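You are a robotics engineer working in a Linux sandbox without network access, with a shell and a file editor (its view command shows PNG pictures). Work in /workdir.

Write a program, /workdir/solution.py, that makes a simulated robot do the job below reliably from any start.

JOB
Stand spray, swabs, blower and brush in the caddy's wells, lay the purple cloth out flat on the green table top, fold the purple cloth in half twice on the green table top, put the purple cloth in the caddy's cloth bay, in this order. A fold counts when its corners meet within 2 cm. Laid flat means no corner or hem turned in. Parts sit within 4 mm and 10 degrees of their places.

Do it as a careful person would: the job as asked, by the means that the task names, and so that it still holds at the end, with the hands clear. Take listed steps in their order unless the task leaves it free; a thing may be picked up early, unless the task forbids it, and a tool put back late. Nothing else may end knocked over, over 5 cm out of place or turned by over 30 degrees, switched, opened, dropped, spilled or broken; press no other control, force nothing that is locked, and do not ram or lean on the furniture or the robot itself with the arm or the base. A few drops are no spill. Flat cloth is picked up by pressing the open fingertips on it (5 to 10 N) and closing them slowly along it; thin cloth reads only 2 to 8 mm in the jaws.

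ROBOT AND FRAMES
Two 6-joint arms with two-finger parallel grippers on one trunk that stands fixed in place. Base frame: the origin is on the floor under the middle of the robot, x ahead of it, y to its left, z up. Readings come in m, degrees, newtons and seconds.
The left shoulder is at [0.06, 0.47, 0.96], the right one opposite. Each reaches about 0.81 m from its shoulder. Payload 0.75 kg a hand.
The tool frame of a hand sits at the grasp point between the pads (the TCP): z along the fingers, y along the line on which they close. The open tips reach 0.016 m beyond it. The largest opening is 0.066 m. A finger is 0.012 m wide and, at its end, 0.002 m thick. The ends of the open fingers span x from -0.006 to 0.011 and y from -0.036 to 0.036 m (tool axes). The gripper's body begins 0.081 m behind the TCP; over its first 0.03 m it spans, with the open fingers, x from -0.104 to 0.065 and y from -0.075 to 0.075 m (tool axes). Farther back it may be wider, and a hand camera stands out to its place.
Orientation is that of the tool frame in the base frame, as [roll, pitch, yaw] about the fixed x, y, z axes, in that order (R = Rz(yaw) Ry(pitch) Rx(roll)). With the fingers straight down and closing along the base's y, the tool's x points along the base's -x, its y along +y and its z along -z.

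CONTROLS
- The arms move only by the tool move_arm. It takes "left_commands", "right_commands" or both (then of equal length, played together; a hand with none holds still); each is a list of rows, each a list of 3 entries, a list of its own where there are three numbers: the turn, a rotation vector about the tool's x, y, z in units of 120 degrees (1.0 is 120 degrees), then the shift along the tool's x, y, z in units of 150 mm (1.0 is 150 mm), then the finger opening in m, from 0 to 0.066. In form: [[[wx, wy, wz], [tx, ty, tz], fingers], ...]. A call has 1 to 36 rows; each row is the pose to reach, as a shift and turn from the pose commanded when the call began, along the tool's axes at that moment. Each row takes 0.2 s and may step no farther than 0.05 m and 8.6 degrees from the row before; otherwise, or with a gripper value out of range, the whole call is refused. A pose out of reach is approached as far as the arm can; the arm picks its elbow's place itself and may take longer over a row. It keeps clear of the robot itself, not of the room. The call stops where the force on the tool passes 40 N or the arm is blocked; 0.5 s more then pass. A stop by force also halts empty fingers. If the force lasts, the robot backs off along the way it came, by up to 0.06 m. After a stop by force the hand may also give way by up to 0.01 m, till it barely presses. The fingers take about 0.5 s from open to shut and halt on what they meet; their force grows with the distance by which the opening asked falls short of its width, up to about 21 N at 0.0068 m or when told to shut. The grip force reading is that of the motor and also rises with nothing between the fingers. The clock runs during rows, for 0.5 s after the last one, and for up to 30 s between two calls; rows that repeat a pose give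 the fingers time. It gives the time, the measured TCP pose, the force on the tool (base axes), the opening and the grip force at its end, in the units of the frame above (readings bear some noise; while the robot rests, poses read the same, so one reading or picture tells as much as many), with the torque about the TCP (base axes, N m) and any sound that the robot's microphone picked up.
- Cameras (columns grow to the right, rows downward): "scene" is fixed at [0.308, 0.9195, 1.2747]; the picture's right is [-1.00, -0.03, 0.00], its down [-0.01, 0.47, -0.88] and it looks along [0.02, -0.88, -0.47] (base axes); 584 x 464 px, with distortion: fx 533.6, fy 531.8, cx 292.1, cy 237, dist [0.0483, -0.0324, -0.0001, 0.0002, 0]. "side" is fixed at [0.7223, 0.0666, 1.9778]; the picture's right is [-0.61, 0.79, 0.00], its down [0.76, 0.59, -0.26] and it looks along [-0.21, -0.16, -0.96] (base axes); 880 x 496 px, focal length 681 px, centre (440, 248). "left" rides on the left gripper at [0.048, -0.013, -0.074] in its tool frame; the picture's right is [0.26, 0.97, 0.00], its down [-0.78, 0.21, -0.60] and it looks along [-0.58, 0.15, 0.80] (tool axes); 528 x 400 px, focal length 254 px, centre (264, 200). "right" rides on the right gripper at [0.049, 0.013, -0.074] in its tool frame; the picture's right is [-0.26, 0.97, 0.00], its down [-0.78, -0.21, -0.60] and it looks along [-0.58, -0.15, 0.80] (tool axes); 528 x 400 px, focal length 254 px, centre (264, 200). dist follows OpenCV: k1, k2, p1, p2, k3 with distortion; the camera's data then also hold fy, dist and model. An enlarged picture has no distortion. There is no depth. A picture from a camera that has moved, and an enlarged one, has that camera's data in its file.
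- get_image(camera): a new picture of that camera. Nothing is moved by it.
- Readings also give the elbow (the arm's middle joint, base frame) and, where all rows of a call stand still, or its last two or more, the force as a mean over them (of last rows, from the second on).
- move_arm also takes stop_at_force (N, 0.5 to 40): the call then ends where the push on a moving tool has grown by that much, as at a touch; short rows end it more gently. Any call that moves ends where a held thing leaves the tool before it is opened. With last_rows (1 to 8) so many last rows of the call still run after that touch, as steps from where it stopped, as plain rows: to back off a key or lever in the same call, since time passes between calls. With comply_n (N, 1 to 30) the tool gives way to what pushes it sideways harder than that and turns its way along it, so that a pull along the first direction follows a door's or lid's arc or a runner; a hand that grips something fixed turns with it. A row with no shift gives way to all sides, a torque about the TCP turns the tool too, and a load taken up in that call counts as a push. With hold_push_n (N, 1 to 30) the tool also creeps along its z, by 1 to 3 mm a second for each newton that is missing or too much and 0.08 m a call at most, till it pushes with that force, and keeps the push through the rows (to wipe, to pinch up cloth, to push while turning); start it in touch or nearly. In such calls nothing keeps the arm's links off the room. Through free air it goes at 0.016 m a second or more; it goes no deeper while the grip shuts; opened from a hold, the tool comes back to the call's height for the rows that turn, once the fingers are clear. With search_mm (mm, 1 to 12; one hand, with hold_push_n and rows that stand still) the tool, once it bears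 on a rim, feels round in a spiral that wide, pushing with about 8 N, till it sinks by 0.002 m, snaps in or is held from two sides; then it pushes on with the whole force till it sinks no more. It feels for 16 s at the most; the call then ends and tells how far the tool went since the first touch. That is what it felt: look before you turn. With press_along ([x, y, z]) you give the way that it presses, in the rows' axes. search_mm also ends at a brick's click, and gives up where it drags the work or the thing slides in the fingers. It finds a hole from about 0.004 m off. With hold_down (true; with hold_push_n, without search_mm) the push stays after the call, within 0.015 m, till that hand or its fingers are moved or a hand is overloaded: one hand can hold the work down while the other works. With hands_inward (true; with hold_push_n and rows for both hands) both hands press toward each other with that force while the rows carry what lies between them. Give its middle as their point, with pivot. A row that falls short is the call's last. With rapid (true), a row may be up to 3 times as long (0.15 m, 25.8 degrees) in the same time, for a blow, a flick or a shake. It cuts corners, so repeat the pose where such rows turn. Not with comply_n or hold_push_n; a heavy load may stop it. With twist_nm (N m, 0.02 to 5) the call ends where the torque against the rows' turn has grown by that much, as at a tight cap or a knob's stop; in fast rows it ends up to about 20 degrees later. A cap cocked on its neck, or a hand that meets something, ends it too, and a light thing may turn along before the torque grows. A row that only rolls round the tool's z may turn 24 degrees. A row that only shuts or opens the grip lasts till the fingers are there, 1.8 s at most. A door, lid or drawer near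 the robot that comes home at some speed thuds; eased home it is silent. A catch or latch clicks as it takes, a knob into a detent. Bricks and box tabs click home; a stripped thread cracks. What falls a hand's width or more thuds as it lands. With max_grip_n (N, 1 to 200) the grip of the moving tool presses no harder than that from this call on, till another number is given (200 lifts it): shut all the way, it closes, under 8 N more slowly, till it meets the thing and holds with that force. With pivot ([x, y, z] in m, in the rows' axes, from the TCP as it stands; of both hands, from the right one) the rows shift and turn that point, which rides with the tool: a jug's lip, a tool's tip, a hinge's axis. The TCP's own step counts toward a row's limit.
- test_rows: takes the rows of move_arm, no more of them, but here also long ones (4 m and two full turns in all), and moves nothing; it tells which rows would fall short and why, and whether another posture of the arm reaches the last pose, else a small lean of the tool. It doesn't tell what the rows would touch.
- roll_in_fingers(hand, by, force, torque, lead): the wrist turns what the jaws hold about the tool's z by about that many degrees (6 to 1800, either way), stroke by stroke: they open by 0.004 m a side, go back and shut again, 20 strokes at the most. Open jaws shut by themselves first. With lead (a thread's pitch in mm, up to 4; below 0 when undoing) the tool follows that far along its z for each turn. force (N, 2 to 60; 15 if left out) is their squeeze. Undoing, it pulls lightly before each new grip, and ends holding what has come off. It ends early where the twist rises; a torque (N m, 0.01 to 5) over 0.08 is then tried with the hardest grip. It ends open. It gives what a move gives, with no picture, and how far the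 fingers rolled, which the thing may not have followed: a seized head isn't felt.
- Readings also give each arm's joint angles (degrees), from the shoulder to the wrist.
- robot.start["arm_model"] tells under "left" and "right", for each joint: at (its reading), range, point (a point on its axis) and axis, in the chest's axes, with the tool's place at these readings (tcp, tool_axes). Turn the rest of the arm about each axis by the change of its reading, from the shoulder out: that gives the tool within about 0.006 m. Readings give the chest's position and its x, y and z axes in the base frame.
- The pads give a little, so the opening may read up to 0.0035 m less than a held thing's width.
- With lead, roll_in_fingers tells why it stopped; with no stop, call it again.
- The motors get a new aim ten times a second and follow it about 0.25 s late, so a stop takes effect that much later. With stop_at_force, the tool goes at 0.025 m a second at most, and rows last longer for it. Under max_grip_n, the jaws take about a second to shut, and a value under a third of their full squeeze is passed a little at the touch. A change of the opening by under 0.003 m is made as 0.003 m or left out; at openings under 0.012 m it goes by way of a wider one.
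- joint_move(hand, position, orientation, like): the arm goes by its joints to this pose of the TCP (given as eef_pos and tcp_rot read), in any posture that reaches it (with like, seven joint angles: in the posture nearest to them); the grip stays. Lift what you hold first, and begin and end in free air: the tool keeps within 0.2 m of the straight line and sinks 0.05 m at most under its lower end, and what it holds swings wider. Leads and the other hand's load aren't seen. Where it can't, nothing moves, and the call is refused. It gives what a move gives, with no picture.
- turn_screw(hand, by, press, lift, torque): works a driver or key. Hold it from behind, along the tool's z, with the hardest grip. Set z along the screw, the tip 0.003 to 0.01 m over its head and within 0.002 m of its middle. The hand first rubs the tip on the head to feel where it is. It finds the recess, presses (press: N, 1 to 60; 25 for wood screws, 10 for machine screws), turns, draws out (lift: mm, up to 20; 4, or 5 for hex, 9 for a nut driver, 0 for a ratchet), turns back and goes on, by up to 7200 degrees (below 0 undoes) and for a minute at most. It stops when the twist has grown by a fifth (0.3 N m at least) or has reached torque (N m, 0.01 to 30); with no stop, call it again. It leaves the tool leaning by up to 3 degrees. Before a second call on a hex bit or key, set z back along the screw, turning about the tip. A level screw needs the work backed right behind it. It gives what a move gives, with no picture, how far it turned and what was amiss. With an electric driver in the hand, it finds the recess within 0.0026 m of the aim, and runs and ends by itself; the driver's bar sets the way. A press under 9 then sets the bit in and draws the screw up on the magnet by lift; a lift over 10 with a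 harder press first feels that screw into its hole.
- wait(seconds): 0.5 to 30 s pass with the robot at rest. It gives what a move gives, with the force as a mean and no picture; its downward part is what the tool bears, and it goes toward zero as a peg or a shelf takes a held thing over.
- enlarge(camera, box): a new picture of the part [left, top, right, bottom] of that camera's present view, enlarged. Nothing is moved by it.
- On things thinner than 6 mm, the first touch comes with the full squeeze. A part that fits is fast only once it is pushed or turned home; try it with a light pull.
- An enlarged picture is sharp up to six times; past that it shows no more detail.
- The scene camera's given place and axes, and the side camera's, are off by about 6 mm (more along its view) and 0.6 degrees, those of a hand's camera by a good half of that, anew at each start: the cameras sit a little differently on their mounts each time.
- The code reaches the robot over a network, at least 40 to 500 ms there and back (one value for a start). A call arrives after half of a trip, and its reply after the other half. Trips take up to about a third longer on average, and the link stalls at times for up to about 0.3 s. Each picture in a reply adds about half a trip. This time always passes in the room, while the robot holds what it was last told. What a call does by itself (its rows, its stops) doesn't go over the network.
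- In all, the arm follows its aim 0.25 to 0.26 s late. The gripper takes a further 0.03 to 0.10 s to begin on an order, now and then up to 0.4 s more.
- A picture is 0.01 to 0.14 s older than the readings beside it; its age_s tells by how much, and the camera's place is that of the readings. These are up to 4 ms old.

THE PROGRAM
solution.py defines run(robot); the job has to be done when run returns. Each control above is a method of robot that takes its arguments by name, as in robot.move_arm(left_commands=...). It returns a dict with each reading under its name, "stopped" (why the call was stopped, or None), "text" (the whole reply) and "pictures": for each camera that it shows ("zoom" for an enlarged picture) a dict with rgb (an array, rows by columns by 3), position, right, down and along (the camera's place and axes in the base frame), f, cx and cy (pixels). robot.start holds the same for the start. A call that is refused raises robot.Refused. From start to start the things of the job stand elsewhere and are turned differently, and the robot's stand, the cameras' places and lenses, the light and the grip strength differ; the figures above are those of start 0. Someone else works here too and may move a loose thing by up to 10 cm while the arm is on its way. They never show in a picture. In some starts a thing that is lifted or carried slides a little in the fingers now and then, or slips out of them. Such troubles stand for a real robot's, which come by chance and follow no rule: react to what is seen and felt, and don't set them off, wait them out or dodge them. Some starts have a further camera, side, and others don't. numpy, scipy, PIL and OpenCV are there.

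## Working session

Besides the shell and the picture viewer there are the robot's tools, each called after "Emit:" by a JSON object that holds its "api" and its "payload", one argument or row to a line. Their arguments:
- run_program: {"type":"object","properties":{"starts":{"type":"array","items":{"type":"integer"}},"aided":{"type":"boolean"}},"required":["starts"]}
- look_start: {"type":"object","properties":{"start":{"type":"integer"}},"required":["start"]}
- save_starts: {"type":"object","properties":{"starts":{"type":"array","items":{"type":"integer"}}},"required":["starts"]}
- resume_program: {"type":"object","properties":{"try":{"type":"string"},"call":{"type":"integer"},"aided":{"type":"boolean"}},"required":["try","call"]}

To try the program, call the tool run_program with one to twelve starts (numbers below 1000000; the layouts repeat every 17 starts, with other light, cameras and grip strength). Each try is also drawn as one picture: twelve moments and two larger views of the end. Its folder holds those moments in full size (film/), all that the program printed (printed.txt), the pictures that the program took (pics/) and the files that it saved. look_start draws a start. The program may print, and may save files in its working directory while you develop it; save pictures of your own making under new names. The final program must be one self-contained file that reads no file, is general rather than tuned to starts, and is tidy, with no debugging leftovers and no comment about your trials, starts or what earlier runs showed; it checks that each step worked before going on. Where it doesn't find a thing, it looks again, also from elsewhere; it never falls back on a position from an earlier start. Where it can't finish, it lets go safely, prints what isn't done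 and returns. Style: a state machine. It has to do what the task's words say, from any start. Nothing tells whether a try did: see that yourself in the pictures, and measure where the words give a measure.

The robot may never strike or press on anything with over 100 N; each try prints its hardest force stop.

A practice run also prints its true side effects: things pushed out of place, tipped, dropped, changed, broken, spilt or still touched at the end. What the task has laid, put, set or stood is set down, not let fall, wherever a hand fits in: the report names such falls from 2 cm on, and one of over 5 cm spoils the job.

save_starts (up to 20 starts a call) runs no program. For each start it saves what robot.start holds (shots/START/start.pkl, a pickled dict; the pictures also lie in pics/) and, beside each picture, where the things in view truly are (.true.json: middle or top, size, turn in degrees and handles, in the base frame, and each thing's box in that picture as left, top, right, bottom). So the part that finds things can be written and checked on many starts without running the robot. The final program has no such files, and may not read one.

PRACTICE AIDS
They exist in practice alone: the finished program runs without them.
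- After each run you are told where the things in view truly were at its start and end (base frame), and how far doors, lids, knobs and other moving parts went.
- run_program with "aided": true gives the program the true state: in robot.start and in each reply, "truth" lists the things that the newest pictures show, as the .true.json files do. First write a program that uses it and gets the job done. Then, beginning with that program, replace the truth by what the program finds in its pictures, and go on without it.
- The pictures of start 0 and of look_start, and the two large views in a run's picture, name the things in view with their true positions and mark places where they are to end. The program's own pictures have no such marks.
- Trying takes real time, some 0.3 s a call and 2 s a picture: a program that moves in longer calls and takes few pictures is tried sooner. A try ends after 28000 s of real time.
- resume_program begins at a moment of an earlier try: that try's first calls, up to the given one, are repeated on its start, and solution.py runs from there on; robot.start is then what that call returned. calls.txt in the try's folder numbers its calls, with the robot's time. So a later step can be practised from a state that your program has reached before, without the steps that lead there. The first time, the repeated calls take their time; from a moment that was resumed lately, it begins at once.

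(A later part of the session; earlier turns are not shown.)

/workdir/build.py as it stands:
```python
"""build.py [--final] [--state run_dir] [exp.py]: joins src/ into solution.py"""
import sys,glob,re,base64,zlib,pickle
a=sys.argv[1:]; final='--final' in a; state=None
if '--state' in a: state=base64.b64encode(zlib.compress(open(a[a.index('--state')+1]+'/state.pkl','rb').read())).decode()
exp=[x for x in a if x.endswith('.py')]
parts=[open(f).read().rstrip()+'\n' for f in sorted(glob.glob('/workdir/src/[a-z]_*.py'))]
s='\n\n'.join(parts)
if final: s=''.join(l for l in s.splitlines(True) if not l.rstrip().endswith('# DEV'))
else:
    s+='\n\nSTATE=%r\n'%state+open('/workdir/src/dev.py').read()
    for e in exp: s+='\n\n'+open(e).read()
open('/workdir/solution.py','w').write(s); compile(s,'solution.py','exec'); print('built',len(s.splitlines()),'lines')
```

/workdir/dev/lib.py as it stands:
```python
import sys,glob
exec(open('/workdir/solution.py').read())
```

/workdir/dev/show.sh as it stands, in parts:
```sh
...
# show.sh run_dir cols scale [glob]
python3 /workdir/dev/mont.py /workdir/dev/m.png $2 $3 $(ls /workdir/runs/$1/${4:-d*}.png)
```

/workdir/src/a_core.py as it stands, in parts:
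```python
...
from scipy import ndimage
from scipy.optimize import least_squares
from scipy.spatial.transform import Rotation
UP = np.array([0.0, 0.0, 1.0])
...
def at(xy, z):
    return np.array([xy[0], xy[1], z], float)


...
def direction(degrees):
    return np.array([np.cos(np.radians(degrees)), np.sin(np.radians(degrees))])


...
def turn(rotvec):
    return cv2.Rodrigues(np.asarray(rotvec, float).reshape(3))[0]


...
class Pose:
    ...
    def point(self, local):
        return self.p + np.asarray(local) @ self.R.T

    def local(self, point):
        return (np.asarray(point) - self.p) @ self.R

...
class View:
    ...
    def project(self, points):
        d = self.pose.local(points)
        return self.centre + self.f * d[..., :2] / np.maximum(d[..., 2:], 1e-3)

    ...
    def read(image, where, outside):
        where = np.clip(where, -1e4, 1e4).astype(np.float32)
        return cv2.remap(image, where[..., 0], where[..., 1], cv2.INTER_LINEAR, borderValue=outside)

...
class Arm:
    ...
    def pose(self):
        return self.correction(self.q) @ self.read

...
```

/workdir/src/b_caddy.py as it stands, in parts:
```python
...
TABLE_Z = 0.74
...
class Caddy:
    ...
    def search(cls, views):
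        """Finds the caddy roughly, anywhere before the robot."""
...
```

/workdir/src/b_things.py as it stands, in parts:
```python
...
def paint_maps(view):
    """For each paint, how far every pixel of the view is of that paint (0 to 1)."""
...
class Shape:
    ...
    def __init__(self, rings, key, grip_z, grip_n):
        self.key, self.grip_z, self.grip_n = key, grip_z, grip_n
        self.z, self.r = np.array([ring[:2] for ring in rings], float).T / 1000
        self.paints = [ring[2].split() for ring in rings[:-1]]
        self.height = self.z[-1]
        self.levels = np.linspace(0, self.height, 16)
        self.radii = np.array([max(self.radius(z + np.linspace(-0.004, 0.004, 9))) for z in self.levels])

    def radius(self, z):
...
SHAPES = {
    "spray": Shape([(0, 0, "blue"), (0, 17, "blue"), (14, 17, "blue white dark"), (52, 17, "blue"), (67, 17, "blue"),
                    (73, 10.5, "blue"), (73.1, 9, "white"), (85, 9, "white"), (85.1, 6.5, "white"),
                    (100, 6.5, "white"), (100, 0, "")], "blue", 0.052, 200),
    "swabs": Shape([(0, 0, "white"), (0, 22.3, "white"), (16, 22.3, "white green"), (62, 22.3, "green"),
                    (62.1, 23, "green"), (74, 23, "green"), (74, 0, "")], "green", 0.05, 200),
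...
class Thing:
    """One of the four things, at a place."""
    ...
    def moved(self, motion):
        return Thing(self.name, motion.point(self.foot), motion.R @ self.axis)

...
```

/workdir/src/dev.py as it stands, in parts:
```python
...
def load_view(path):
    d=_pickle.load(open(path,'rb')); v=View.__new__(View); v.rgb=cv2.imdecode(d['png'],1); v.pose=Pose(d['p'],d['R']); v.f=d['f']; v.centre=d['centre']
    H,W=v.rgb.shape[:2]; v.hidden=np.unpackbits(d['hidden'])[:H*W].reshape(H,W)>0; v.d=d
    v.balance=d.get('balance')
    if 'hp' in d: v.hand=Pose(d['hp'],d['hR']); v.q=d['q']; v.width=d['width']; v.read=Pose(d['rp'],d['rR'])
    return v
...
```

```bash
cd /workdir; for s in 8 12 4; do echo == $s; grep -v -E '^(left_|right_|chest)' runs/023_start$s/printed.txt | cut -c1-230 | sed "s/'size': [^]]*\], //; s/'name': //"; done | head -170
```

```text
== 8
calib 16 16 [ 0.5519  0.1357 -0.0086] [array([ 1.5555, -0.1886,  0.0563, -3.0132, -0.8881, -1.3842,  0.1705, -0.2613,  0.7077,  0.1481,  0.6599, -0.1237, -1.6017,  1.0402, -1.1332, -0.5689]), array([-0.4087, -0.1461,  0.1505,  0.3
       [339., 173.]]), array([[188., 175.],
       [355., 134.]])]
calib miss [0.1912 0.1944 0.2179 0.2857 0.1891 0.1948 0.1717 0.197  0.1161 0.0891 0.1333 0.1067 0.094  0.1066 0.1698 0.1578]
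table [ 0.32  -0.708] [0.852 0.372]
spray yaw -52 lean 10 room 0.017 {'blue spray bottle', 'centre': [0.382, 0.226, 0.79], 'yaw': 176.0, 'tilt': 0, 'foot_top_z': [0.74, 0.84], 'at': None}
  grip 0.0327 33.1
  up 0.0327 32.6
  above 0.0325 [-0.0034  0.0018  0.0211] {'blue spray bottle', 'centre': [0.621, 0.277, 0.815], 'yaw': -137.0, 'tilt': 1, 'foot_top_z': [0.765, 0.865], 'at': None} [ 4.1 -0.6 -4.4]
  down [ 0.006  -0.0016  0.0181] [-0.6  0.1  8. ] 88.5
   !! move_arm stopped in row 3 (left hand): it sank and bears again, or is held from two sides; the commanded pose is now the measured one None
  search [-0.0011 -0.0028  0.0008] [ 8.3 -2.5  2.5] 100.3 time_s: 100.3
   {'blue spray bottle', 'centre': [0.623, 0.272, 0.794], 'yaw': -136.0, 'tilt': 2, 'foot_top_z': [0.744, 0.845], 'at': None}
  opened [-0.001  -0.0028  0.0009]
   {'blue spray bottle', 'centre': [0.625, 0.272, 0.794], 'yaw': -136.0, 'tilt': 0, 'foot_top_z': [0.744, 0.844], 'at': None} [0.6289 0.2696 0.744 ]
swabs yaw -52 lean 0 room 0.029 {'white swab pot', 'centre': [0.383, 0.048, 0.777], 'yaw': -91.0, 'tilt': 0, 'foot_top_z': [0.74, 0.814], 'at': None}
  grip 0.0423 32.7
  up 0.0423 32.6
  above 0.0423 [-0.0014 -0.0006  0.024 ] {'white swab pot', 'centre': [0.574, 0.275, 0.803], 'yaw': -48.0, 'tilt': 1, 'foot_top_z': [0.766, 0.841], 'at': None} [ 6.7 -2.6 -1.2]
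  down [ 0.0002 -0.0012  0.0065] [ 0.4 -2.1  1.9] 125.8
  search [-0.0025 -0.0018  0.0002] [-14.9   3.4   9.3] 143.6 time_s: 143.6
   {'white swab pot', 'centre': [0.574, 0.273, 0.781], 'yaw': -49.0, 'tilt': 0, 'foot_top_z': [0.744, 0.818], 'at': None}
  opened [-0.0016  0.0054 -0.0071]
   {'white swab pot', 'centre': [0.573, 0.274, 0.781], 'yaw': -56.0, 'tilt': 0, 'foot_top_z': [0.744, 0.818], 'at': None} [0.5799 0.27   0.744 ]
blower yaw -26 lean 0 room 0.042 {'red dust blower', 'centre': [0.388, 0.308, 0.794], 'yaw': 49.0, 'tilt': 0, 'foot_top_z': [0.74, 0.848], 'at': None}
  grip 0.043 32.4
  up 0.0429 33.1
  above 0.043 [0.0004 0.0002 0.0276] {'red dust blower', 'centre': [0.519, 0.275, 0.825], 'yaw': 63.0, 'tilt': 1, 'foot_top_z': [0.771, 0.88], 'at': None} [0.4 0.3 2.3]
  down [-0.     -0.0009  0.0172] [-1.4  1.   4.7] 165.5
   !! move_arm stopped in row 3 (left hand): it sank and bears again, or is held from two sides; the commanded pose is now the measured one None
  search [ 0.0005 -0.0018  0.0003] [-1.5  1.6  0.7] 170.1 time_s: 170.1
   {'red dust blower', 'centre': [0.519, 0.273, 0.798], 'yaw': 63.0, 'tilt': 1, 'foot_top_z': [0.744, 0.853], 'at': None}
  opened [ 0.0003 -0.0023  0.0004]
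   {'red dust blower', 'centre': [0.518, 0.272, 0.798], 'yaw': 63.0, 'tilt': 0, 'foot_top_z': [0.744, 0.852], 'at': None} [0.5241 0.2705 0.744 ]
brush yaw -58 lean 40 room 0.039 {'dusting brush', 'centre': [0.436, -0.126, 0.793], 'yaw': -31.0, 'tilt': 0, 'foot_top_z': [0.74, 0.846], 'at': None}
  grip 0.0201 32.9
  up 0.0201 33.0
  above 0.0201 [ 0.0003 -0.0005  0.0284] {'dusting brush', 'centre': [0.472, 0.273, 0.825], 'yaw': 17.0, 'tilt': 1, 'foot_top_z': [0.772, 0.878], 'at': None} [ 3.1 -0.3  1.7]
  down [-0.0003 -0.0009  0.018 ] [ 1.6 -0.4  4. ] 196.6
   !! move_arm stopped in row 3 (left hand): it sank and bears again, or is held from two sides; the commanded pose is now the measured one None
  search [-0.0082 -0.0004  0.0037] [-0.3  0.4  1.4] 209.5 time_s: 209.5
   {'dusting brush', 'centre': [0.46, 0.273, 0.801], 'yaw': 20.0, 'tilt': 12, 'foot_top_z': [0.745, 0.856], 'at': None}
  opened [-0.0078 -0.0004  0.0041]
   {'dusting brush', 'centre': [0.468, 0.273, 0.797], 'yaw': 12.0, 'tilt': 0, 'foot_top_z': [0.744, 0.85], 'at': None} [0.4742 0.2709 0.744 ]
== 12
calib 16 16 [0.4529 0.1905 0.0008] [array([-0.3754, -0.4336,  0.3179,  1.0468, -0.8266, -0.3356,  0.199 ,  0.0263, -0.1054,  0.2072,  0.8541, -0.0409,  2.2852,  0.6215,  0.2805, -0.1819]), array([-0.0254, -0.0366, -0.2669,  0.0092
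       [347., 168.]]), array([[181., 168.],
       [347., 126.]])]
calib miss [0.1289 0.1533 0.1544 0.2053 0.1974 0.1677 0.1979 0.1831 0.1344 0.1769 0.1979 0.1726 0.1917 0.1837 0.246  0.2498]
table [ 0.228 -0.648] [0.752 0.428]
spray yaw -30 lean 0 room 0.023 {'blue spray bottle', 'centre': [0.259, 0.268, 0.79], 'yaw': -91.0, 'tilt': 0, 'foot_top_z': [0.74, 0.84], 'at': None}
  grip 0.0323 32.9
  up 0.0323 33.3
  above 0.0323 [ 0.0009 -0.0004  0.0268] {'blue spray bottle', 'centre': [0.528, 0.325, 0.797], 'yaw': -67.0, 'tilt': 1, 'foot_top_z': [0.747, 0.847], 'at': None} [-0.5 -0.5  0. ]
  down [ 0.0036 -0.0006  0.0239] [-2.  -0.8  4.5] 97.2
  search [0.0022 0.0027 0.0239] [-9.2  0.   7.5] 114.4 time_s: 114.4
   {'blue spray bottle', 'centre': [0.53, 0.328, 0.794], 'yaw': -67.0, 'tilt': 0, 'foot_top_z': [0.744, 0.844], 'at': None}
  opened [0.0021 0.0029 0.024 ]
   {'blue spray bottle', 'centre': [0.53, 0.326, 0.794], 'yaw': -68.0, 'tilt': 0, 'foot_top_z': [0.744, 0.844], 'at': None} [0.5287 0.325  0.744 ]
swabs yaw -16 lean 0 room 0.068 {'white swab pot', 'centre': [0.282, 0.407, 0.777], 'yaw': -134.0, 'tilt': 0, 'foot_top_z': [0.74, 0.814], 'at': None}
   !! move_arm stopped in row 3 (left hand): the force on the tool passed its limit at 46 N (the readings are from after the stop); the commanded pose is now the measured one None
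   !! move_arm stopped in row 2 (left hand): the force on the tool passed its limit at 48 N (the readings are from after the stop); the commanded pose is now the measured one None
   !! move_arm stopped in row 2 (left hand): the force on the tool passed its limit at 58 N (the readings are from after the stop); the commanded pose is now the measured one None
  grip 0.0 26.0
  up 0.0 26.1
  above 0.0 [-0.0002 -0.0009  0.0279] {'white swab pot', 'centre': [0.39, 0.276, 0.023], 'yaw': 60.0, 'tilt': 89, 'foot_top_z': [-0.008, 0.053], 'at': None} [-7.3  1.8  0.4]
  down [ 0.0031 -0.0019  0.011 ] [0.5 0.1 3. ] 143.5
  search [-0.0039 -0.0084 -0.0386] [ 8.2 -5.   9.8] 163.9 time_s: 163.9
   {'white swab pot', 'centre': [0.39, 0.276, 0.023], 'yaw': 60.0, 'tilt': 89, 'foot_top_z': [-0.008, 0.053], 'at': None}
  opened [-0.004  -0.0084 -0.0385]
   {'white swab pot', 'centre': [0.39, 0.276, 0.023], 'yaw': 60.0, 'tilt': 89, 'foot_top_z': [-0.008, 0.053], 'at': None} [0.4797 0.325  0.744 ]
blower yaw -18 lean 0 room 0.029 {'red dust blower', 'centre': [0.296, 0.2, 0.794], 'yaw': 79.0, 'tilt': 0, 'foot_top_z': [0.74, 0.848], 'at': None}
  grip 0.0455 33.0
  up 0.0455 33.1
  above 0.0455 [-0.0003  0.0001  0.0267] {'red dust blower', 'centre': [0.42, 0.326, 0.824], 'yaw': 88.0, 'tilt': 0, 'foot_top_z': [0.77, 0.878], 'at': None} [ 0.1  0.7 -0.4]
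  down [-0.      0.0005  0.0182] [-0.7 -0.7  8.6] 190.6
   !! move_arm stopped in row 3 (left hand): it sank and bears again, or is held from two sides; the commanded pose is now the measured one None
  search [-0.0076 -0.0065 -0.    ] [-0.6  0.1  4.5] 208.3 time_s: 208.3
   {'red dust blower', 'centre': [0.413, 0.319, 0.798], 'yaw': 88.0, 'tilt': 2, 'foot_top_z': [0.744, 0.853], 'at': None}
  opened [-0.0077 -0.0069  0.0001]
   {'red dust blower', 'centre': [0.412, 0.319, 0.798], 'yaw': 88.0, 'tilt': 0, 'foot_top_z': [0.744, 0.852], 'at': None} [0.4239 0.3249 0.744 ]
brush yaw -53 lean 20 room 0.027 {'dusting brush', 'centre': [0.423, -0.036, 0.793], 'yaw': 76.0, 'tilt': 0, 'foot_top_z': [0.74, 0.846], 'at': None}
  grip 0.0 25.9
  up 0.0 25.7
  above 0.0 [-0.0019  0.0017  0.0253] {'dusting brush', 'centre': [0.417, -0.003, 0.769], 'yaw': 28.0, 'tilt': 69, 'foot_top_z': [0.731, 0.807], 'at': None} [-2.   1.1 -2.3]
  down [ 0.0019 -0.0002  0.0159] [-2.  -0.6  3.1] 238.6
   !! move_arm stopped in row 3 (left hand): it sank and bears again, or is held from two sides; the commanded pose is now the measured one None
  search [ 0.0048 -0.0055 -0.0249] [-0.8 -0.2  0.3] 257.7 time_s: 257.7
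   {'dusting brush', 'centre': [0.424, -0.007, 0.768], 'yaw': 40.0, 'tilt': 70, 'foot_top_z': [0.733, 0.802], 'at': None}
  opened [ 0.0047 -0.0052 -0.0249]
   {'dusting brush', 'centre': [0.477, -0.041, 0.753], 'yaw': -42.0, 'tilt': 88, 'foot_top_z': [0.732, 0.774], 'at': None} [0.374  0.3249 0.744 ]
== 4
calib 16 16 [0.4982 0.1967 0.0143] [array([-1.0924, -0.4808,  0.4598,  1.0728,  0.5519, -0.0616,  0.1843,  0.0261,  0.1537, -0.4266,  0.3989,  0.3042,  2.0599, -0.1004, -0.4107, -0.7945]), array([ 1.7101, -0.0754,  0.3661, -2.8017
       [353., 164.]]), array([[182., 176.],
       [347., 136.]])]
calib miss [0.2954 0.3298 0.2005 0.1289 0.1893 0.2275 0.2036 0.1849 0.2173 0.1657 0.1913 0.5004 0.2037 0.1881 0.2141 0.2205]
table [ 0.28 -0.64] [0.804 0.432]
spray yaw -7 lean 0 room 0.025 {'blue spray bottle', 'centre': [0.47, 0.416, 0.79], 'yaw': 52.0, 'tilt': 0, 'foot_top_z': [0.74, 0.84], 'at': None}
  grip 0.0325 31.0
  up 0.0325 31.0
  above 0.0325 [-0.0002  0.0005  0.0275] {'blue spray bottle', 'centre': [0.574, 0.324, 0.822], 'yaw': 49.0, 'tilt': 0, 'foot_top_z': [0.772, 0.872], 'at': None} [ 2.8 -1.1  1.4]
  down [0.0002 0.0008 0.0014] [0.7 0.5 2.3] 83.1
   {'blue spray bottle', 'centre': [0.575, 0.325, 0.796], 'yaw': 49.0, 'tilt': 0, 'foot_top_z': [0.745, 0.846], 'at': None}
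  opened [-0.0001  0.0011  0.0003]
   {'blue spray bottle', 'centre': [0.575, 0.325, 0.794], 'yaw': 49.0, 'tilt': 0, 'foot_top_z': [0.744, 0.844], 'at': None} [0.5721 0.3323 0.744 ]
swabs yaw -20 lean 0 room 0.023 {'white swab pot', 'centre': [0.353, 0.114, 0.777], 'yaw': -90.0, 'tilt': 0, 'foot_top_z': [0.74, 0.814], 'at': None}
  grip 0.0425 30.7
  up 0.0425 31.5
  above 0.0425 [ 0.0006 -0.0002  0.0276] {'white swab pot', 'centre': [0.528, 0.323, 0.808], 'yaw': -79.0, 'tilt': 0, 'foot_top_z': [0.771, 0.845], 'at': None} [2.3 0.  3. ]
  down [ 0.0005 -0.0001  0.0109] [2.3 0.1 3.6] 104.4
  search [-0.0028  0.0004 -0.0003] [-11.3  -0.2  10.7] 122.6 time_s: 122.6
   {'white swab pot', 'centre': [0.524, 0.324, 0.781], 'yaw': -80.0, 'tilt': 1, 'foot_top_z': [0.744, 0.818], 'at': None}
  opened [-0.0028  0.0001 -0.    ]
   {'white swab pot', 'centre': [0.523, 0.324, 0.781], 'yaw': -77.0, 'tilt': 0, 'foot_top_z': [0.744, 0.818], 'at': None} [0.5231 0.3316 0.744 ]
blower yaw -63 lean 10 room 0.077 {'red dust blower', 'centre': [0.34, -0.086, 0.794], 'yaw': 46.0, 'tilt': 0, 'foot_top_z': [0.74, 0.848], 'at': None}
  grip 0.044 30.9
  up 0.044 31.5
  above 0.044 [-0.0021  0.0009  0.0256] {'red dust blower', 'centre': [0.47, 0.325, 0.825], 'yaw': 99.0, 'tilt': 0, 'foot_top_z': [0.771, 0.879], 'at': None} [-1.3  1.4 -0.4]
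  down [-0.     -0.0003  0.0167] [-0.6  0.2  8.9] 150.4
   !! move_arm stopped in row 3 (left hand): it sank and bears again, or is held from two sides; the commanded pose is now the measured one None
  search [-0.0055 -0.0084 -0.001 ] [ 0.4 -0.9  4.4] 169.1 time_s: 169.1
   {'red dust blower', 'centre': [0.466, 0.316, 0.798], 'yaw': 99.0, 'tilt': 3, 'foot_top_z': [0.743, 0.854], 'at': None}
  opened [-0.0055 -0.0084 -0.0009]
   {'red dust blower', 'centre': [0.468, 0.315, 0.798], 'yaw': 99.0, 'tilt': 0, 'foot_top_z': [0.744, 0.852], 'at': None} [0.4673 0.3308 0.744 ]
brush yaw -34 lean 0 room 0.024 {'dusting brush', 'centre': [0.345, 0.265, 0.793], 'yaw': 165.0, 'tilt': 0, 'foot_top_z': [0.74, 0.846], 'at': None}
  grip 0.0203 31.1
  up 0.0203 31.1
  above 0.0203 [-0.0023  0.0002  0.026 ] {'dusting brush', 'centre': [0.421, 0.324, 0.823], 'yaw': -171.0, 'tilt': 1, 'foot_top_z': [0.77, 0.876], 'at': None} [-2.5  0.7  1.5]
  down [-0.0003 -0.0002  0.0175] [-2.8  1.   9.1] 191.0
  search [0.0077 0.0069 0.0167] [-7.4  3.4  8.1] 203.9 time_s: 203.9
   {'dusting brush', 'centre': [0.431, 0.33, 0.815], 'yaw': -170.0, 'tilt': 3, 'foot_top_z': [0.761, 0.869], 'at': None}
  opened [0.0093 0.0052 0.0163]
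   {'dusting brush', 'centre': [0.434, 0.33, 0.815], 'yaw': -170.0, 'tilt': 0, 'foot_top_z': [0.762, 0.868], 'at': None} [0.4174 0.3301 0.744 ]
```

View /workdir/runs/023_start12/film.png

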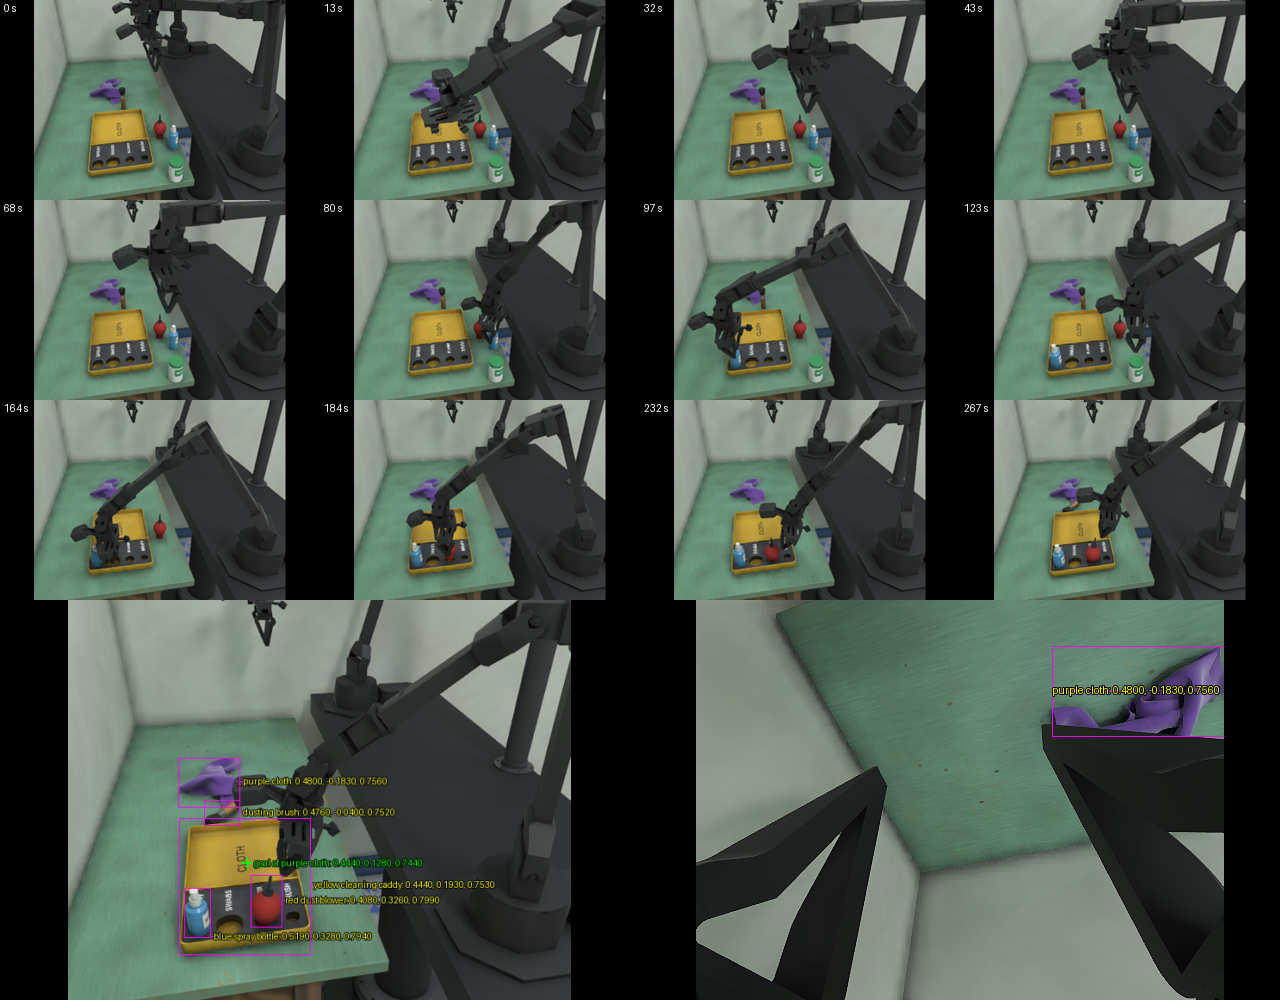

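```bash
cd /workdir; cat > dev/vs.py <<'E'
import sys; exec(open('/workdir/dev/lib.py').read())
# vs.py run cols scale pattern...
run,cols,sc=sys.argv[1],int(sys.argv[2]),float(sys.argv[3]); import re
fs=[f for f in sorted(glob.glob(f'/workdir/runs/{run}/v*.pkl')) if any(re.search(p,f.split('/')[-1]) for p in sys.argv[4:])]
ims=[]
for f in fs:
    im=cv2.resize(load_view(f).rgb,None,fx=sc,fy=sc,interpolation=cv2.INTER_AREA)[...,::-1].copy(); cv2.putText(im,f.split('/')[-1][:-4],(3,im.shape[0]-6),0,.45,(0,255,255),1); ims.append(im)
H=max(i.shape[0] for i in ims);W=max(i.shape[1] for i in ims)
ims=[cv2.copyMakeBorder(i,0,H-i.shape[0],0,W-i.shape[1],0) for i in ims]
while len(ims)%cols: ims.append(0*ims[0])
cv2.imwrite('/workdir/dev/m.png',np.vstack([np.hstack(ims[i:i+cols]) for i in range(0,len(ims),cols)]))
E
python3 dev/vs.py 023_start12 6 .55 spray swabs blower brush; cp dev/m.png dev/m2.png; python3 dev/vs.py 023_start8 4 .85 hover shut above _left
```

```text
(no output)
```

View /workdir/dev/m2.png

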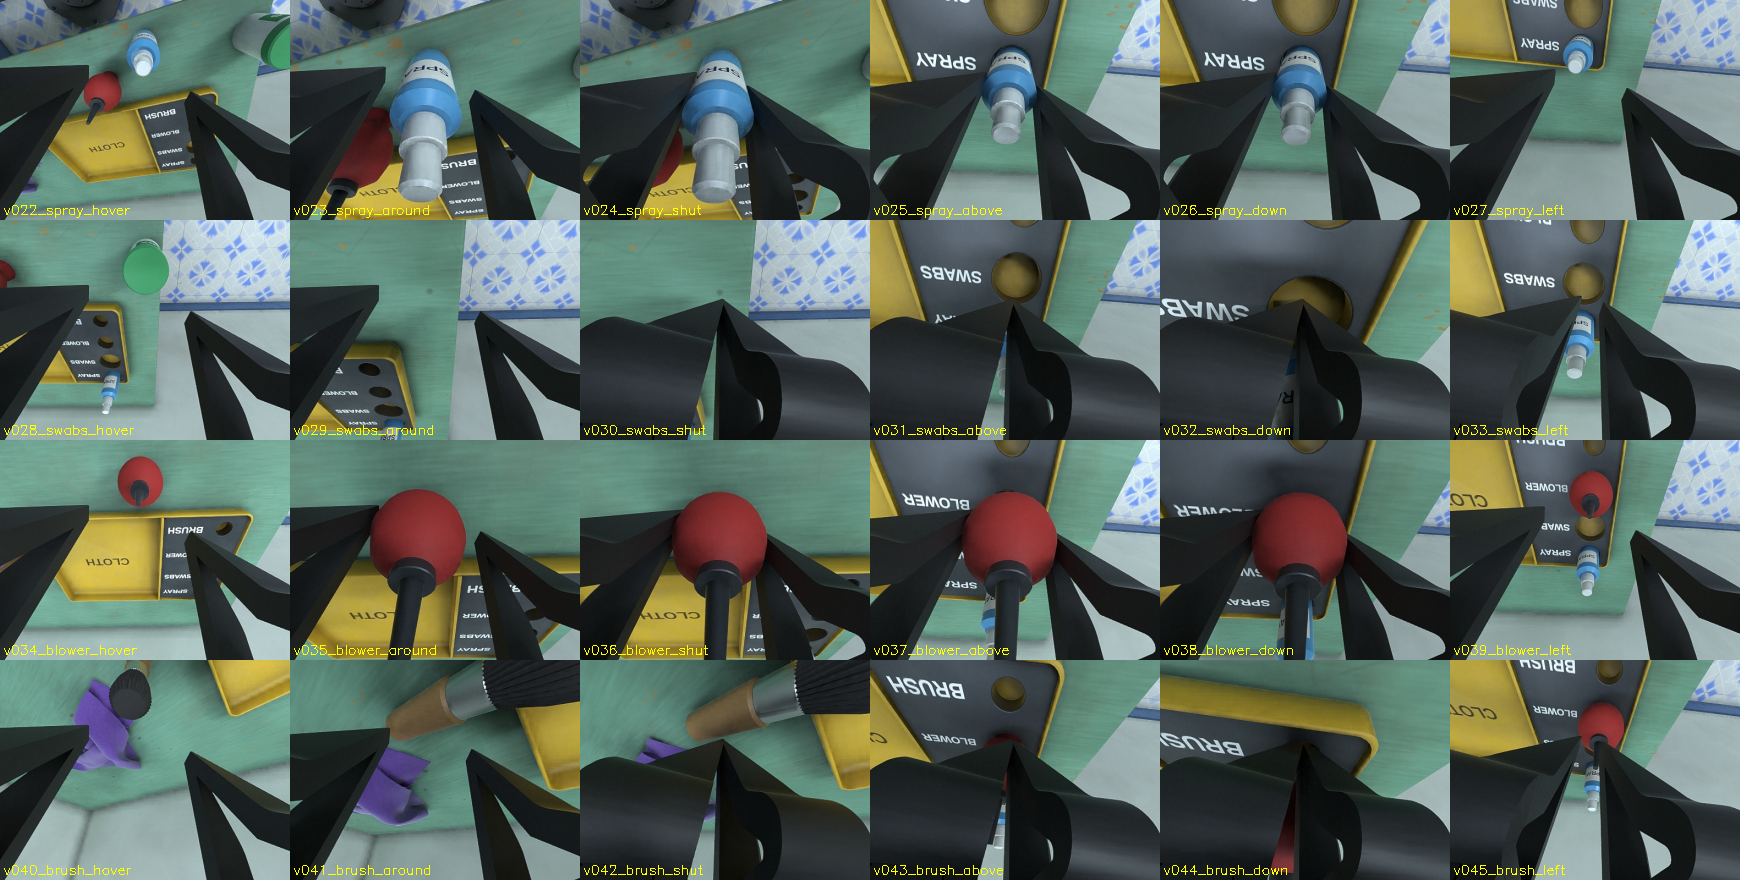

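View /workdir/dev/m.png

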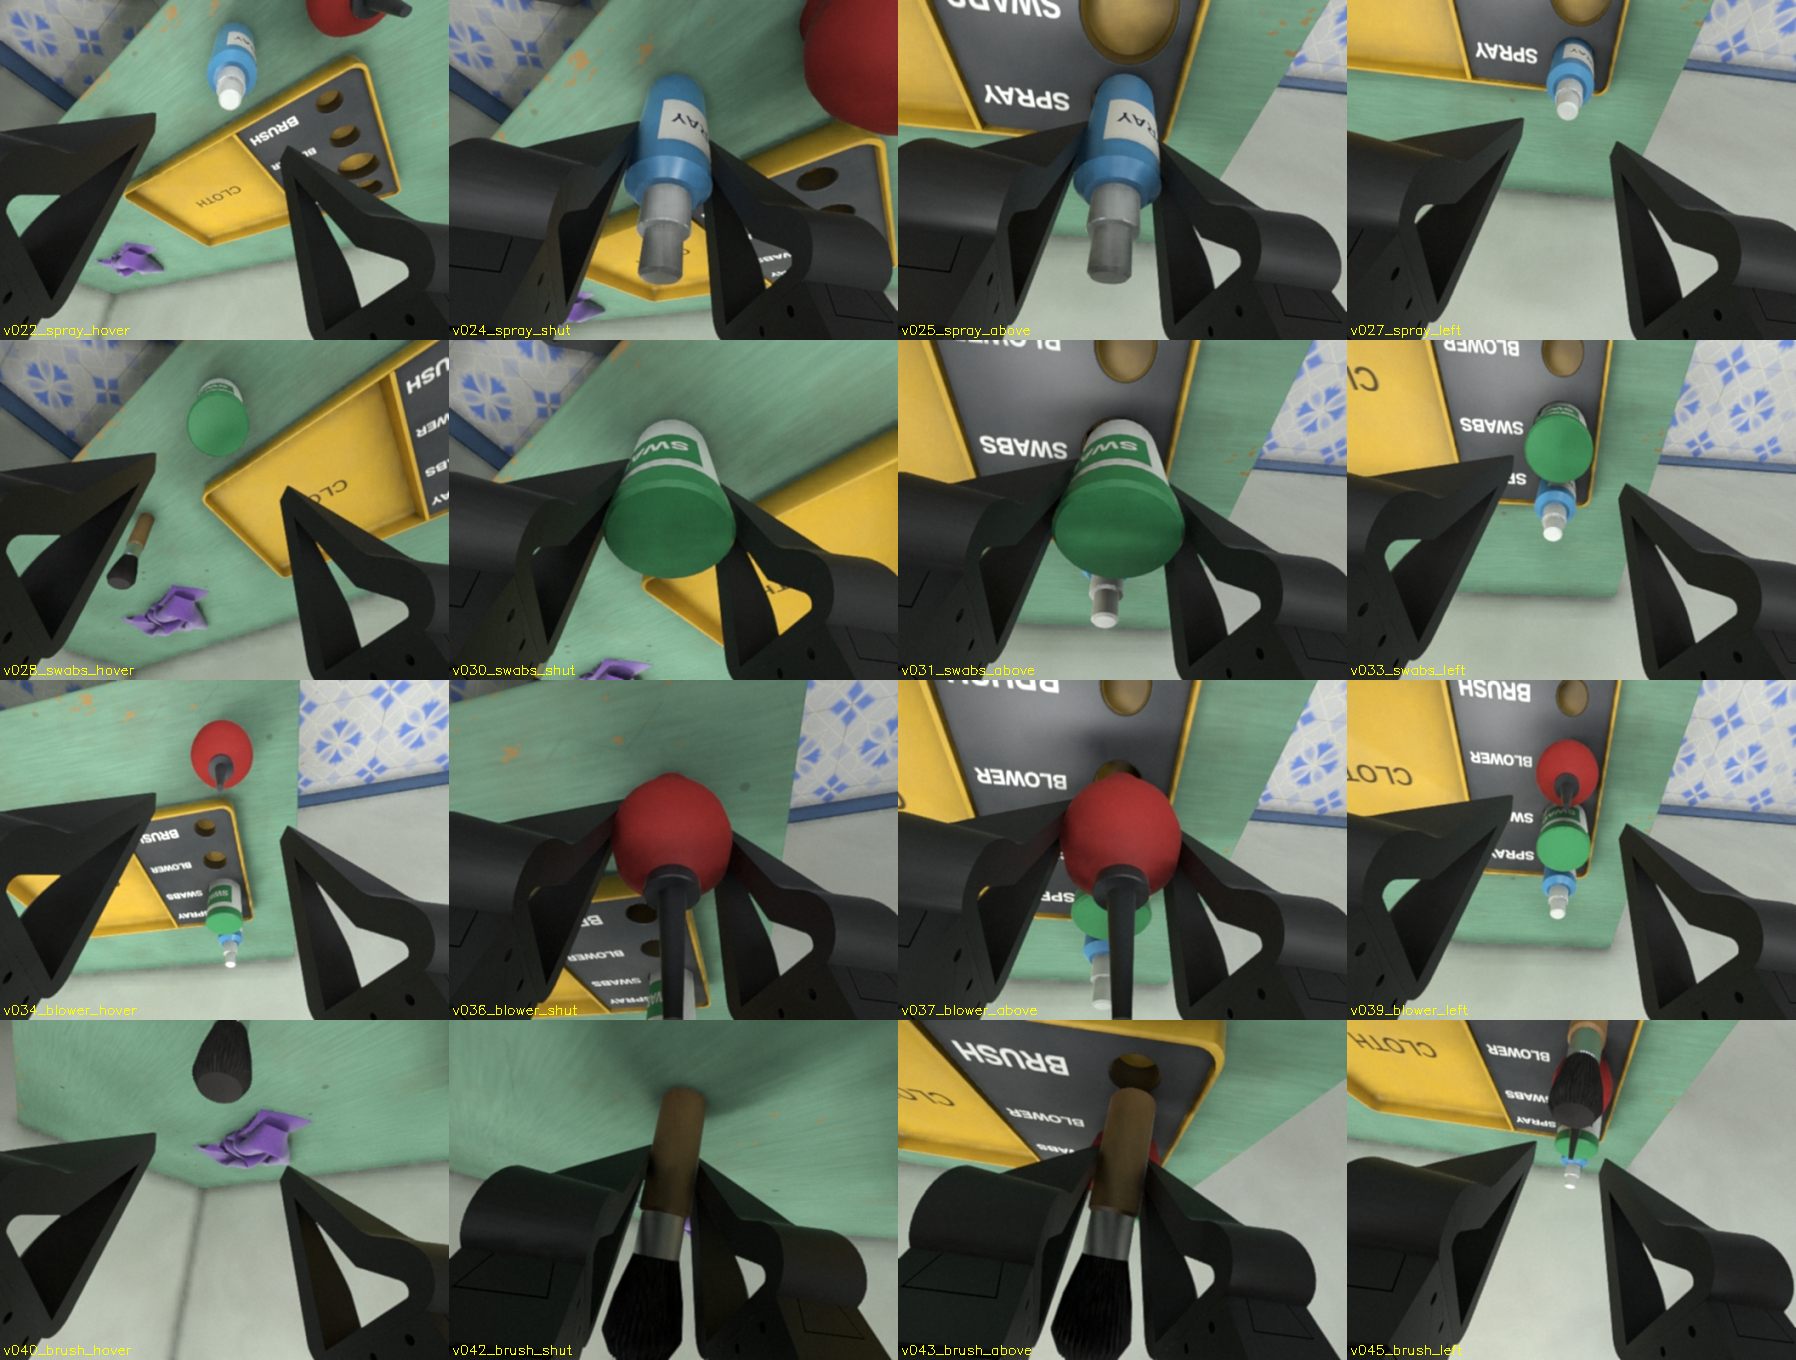

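```bash
cd /workdir; cat >> src/b_things.py <<'E'

    def drawn(self, view, scale=1.0):
        """Its picture: the slices of the view that it covers, and there the number of each pixel's band (0: none)."""
        shape, height, width = self.shape, *view.rgb.shape[:2]
        rings = (view.project(self.pose.point(shape.rings)) + 0.5) * scale - 0.5
        size = np.int32([width * scale, height * scale])
        low, high = (np.int32(np.clip(end, 0, size)) for end in (rings.min((0, 1)) - 1, rings.max((0, 1)) + 2))
        bands = np.zeros((high - low)[::-1], np.uint8)
        if bands.size:
            rings = np.int32(16 * np.clip(rings - low, -3000, 3000))
            eye = self.pose.local(view.pose.p)[2]
            for i in np.argsort(-abs((shape.z[1:] + shape.z[:-1]) / 2 - eye), kind="stable"):
                cv2.fillConvexPoly(bands, cv2.convexHull(rings[i:i + 2].reshape(-1, 2)), int(i) + 1, shift=4)
        return (slice(low[1], high[1]), slice(low[0], high[0])), bands

    def mask(self, view):
        mask = np.zeros(view.rgb.shape[:2], bool)
        window, bands = self.drawn(view)
        mask[window] = bands > 0
        return mask


class Evidence:
    """Pictures in which one of the things is looked for."""

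    def __init__(self, name, views, scale=1.0):
        self.name, self.shape, self.views, self.scale = name, SHAPES[name], views, scale
        self.gains, self.keys = [], []
        for view in views:
            maps = paint_maps(view)
            gains = [0 * maps["dark"]]
            for paints in self.shape.paints:
                match = sum((maps[p] for p in paints), gains[0])
                gain = 2 * match - 1 + (0 if "dark" in paints else 0.6 * maps["dark"])
                gains.append(gain * ~view.hidden * (1.0 if paints == [self.shape.key] else 0.5 if paints else 0))
            self.gains.append(np.array([cv2.resize(gain, None, fx=scale, fy=scale) for gain in gains]))
            self.keys.append((maps[self.shape.key] > 0.5) & ~view.hidden)

    def scores(self, thing):
        """For each picture, by how many pixels it speaks for the thing being there."""
        scores = []
        for view, gains in zip(self.views, self.gains):
            window, bands = thing.drawn(view, self.scale)
            scores.append(np.take_along_axis(gains[(slice(None), *window)], bands[None], 0).sum())
        return np.array(scores) / self.scale ** 2

    def agreement(self, thing):
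        """How well the pictures agree with the thing being there: 1 at best, below 0 where they show none."""
        ideal = 0
        for view in self.views:
            window, bands = thing.drawn(view)
            weights = [0] + [1.0 if p == [self.shape.key] else 0.5 if p else 0 for p in self.shape.paints]
            ideal += (np.take(weights, bands) * ~view.hidden[window]).sum()
        return float(self.scores(thing).sum() / max(ideal, 150))

    def fit(self, make, starts, spread, rounds=2):
        """The best of the things make(x); x is searched from the best start on, in steps of `spread`."""
        def cost(x):
            return -self.scores(make(x)).sum()

        x = np.array(min(starts, key=cost), float)
        for k in range(rounds):
            simplex = np.r_[[x], x + np.diag(spread) * (-0.5) ** k]
            x = minimize(cost, x, method="Nelder-Mead",
                         options=dict(initial_simplex=simplex, maxfev=50 * len(x), xatol=5e-5, fatol=np.inf)).x
        return make(x)

    def standing(self, starts, z=TABLE_Z):
        return self.fit(lambda x: Thing(self.name, at(x, z)), starts, [0.004, 0.004])

    def loose(self, guess):
        """The thing near the guess, free to shift and lean."""
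        def make(x):
            foot, top = guess.pose.point([x[:3], [x[3], x[4], x[2] + self.shape.height]])
            return Thing(self.name, foot, top - foot)

        return self.fit(make, [np.zeros(5)], [0.003] * 5, rounds=3)

    def held(self, hand, guess):
        """The thing between the pads of a hand, where it may have slid or swung from the guess."""
        foot, axis = hand.local(guess.foot), guess.axis @ hand.R

        def make(x):
            swing = turn([0, x[2] / 0.05, 0])
            return Thing(self.name, swing @ (foot + x[0] * axis + [x[1], x[3], 0]), swing @ axis).moved(hand)

        starts = [(a, b, c, 0) for a in np.arange(-0.036, 0.013, 0.006) for b in (-0.005, 0, 0.005)
                  for c in np.arange(-0.024, 0.025, 0.008)]
        return self.fit(make, starts, [0.003, 0.002, 0.003, 0.001], rounds=3)
E
python3 - <<'E'
p='/workdir/src/b_things.py'; s=open(p).read()
s=s.replace('''        self.height = self.z[-1]
''','''        self.height = self.z[-1]
        circle = np.c_[direction(np.arange(0, 360, 12)).T, np.zeros(30)]
        self.rings = self.r[:, None, None] * circle + self.z[:, None, None] * UP
''')
open(p,'w').write(s)
p='/workdir/src/a_core.py'; s=open(p).read()
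s=s.replace("import least_squares","import least_squares, minimize"); open(p,'w').write(s)
E
python3 build.py exp/i1.py
cat > dev/it1.py <<'E'
exec(open('/workdir/dev/lib.py').read())
import time
COL={"table": (0,90,0), "blue": (0,0,255), "red": (255,0,0),"green": (0,255,0), "brown": (150,75,0), "white": (255,255,255),"dark": (0,0,0), "yellow": (255,255,0), "purple": (160,0,255)}
ims=[]
for s in (8,12,4):
  for pat in ('v020','spray_above','swabs_above','brush_above' if s!=12 else 'brush_around'):
    v=load_view(glob.glob(f'/workdir/runs/023_start{s}/*{pat}*.pkl')[0]); m=paint_maps(v)
    im=sum(m[k][...,None]*np.array(c) for k,c in COL.items()); ims.append(np.vstack([np.clip(v.rgb*v.balance,0,255),im]).astype('u1'))
  print(v.balance)
cv2.imwrite('/workdir/dev/m.png',cv2.resize(np.vstack([np.hstack(ims[i:i+6]) for i in (0,6)]),None,fx=.6,fy=.6,interpolation=cv2.INTER_AREA)[...,::-1])
E
python3 dev/it1.py
```

```text
built 1196 lines
[0.9946 1.0289 0.9697]
[1.0983 1.0245 0.8972]
[1.0107 1.0353 0.9489]
```

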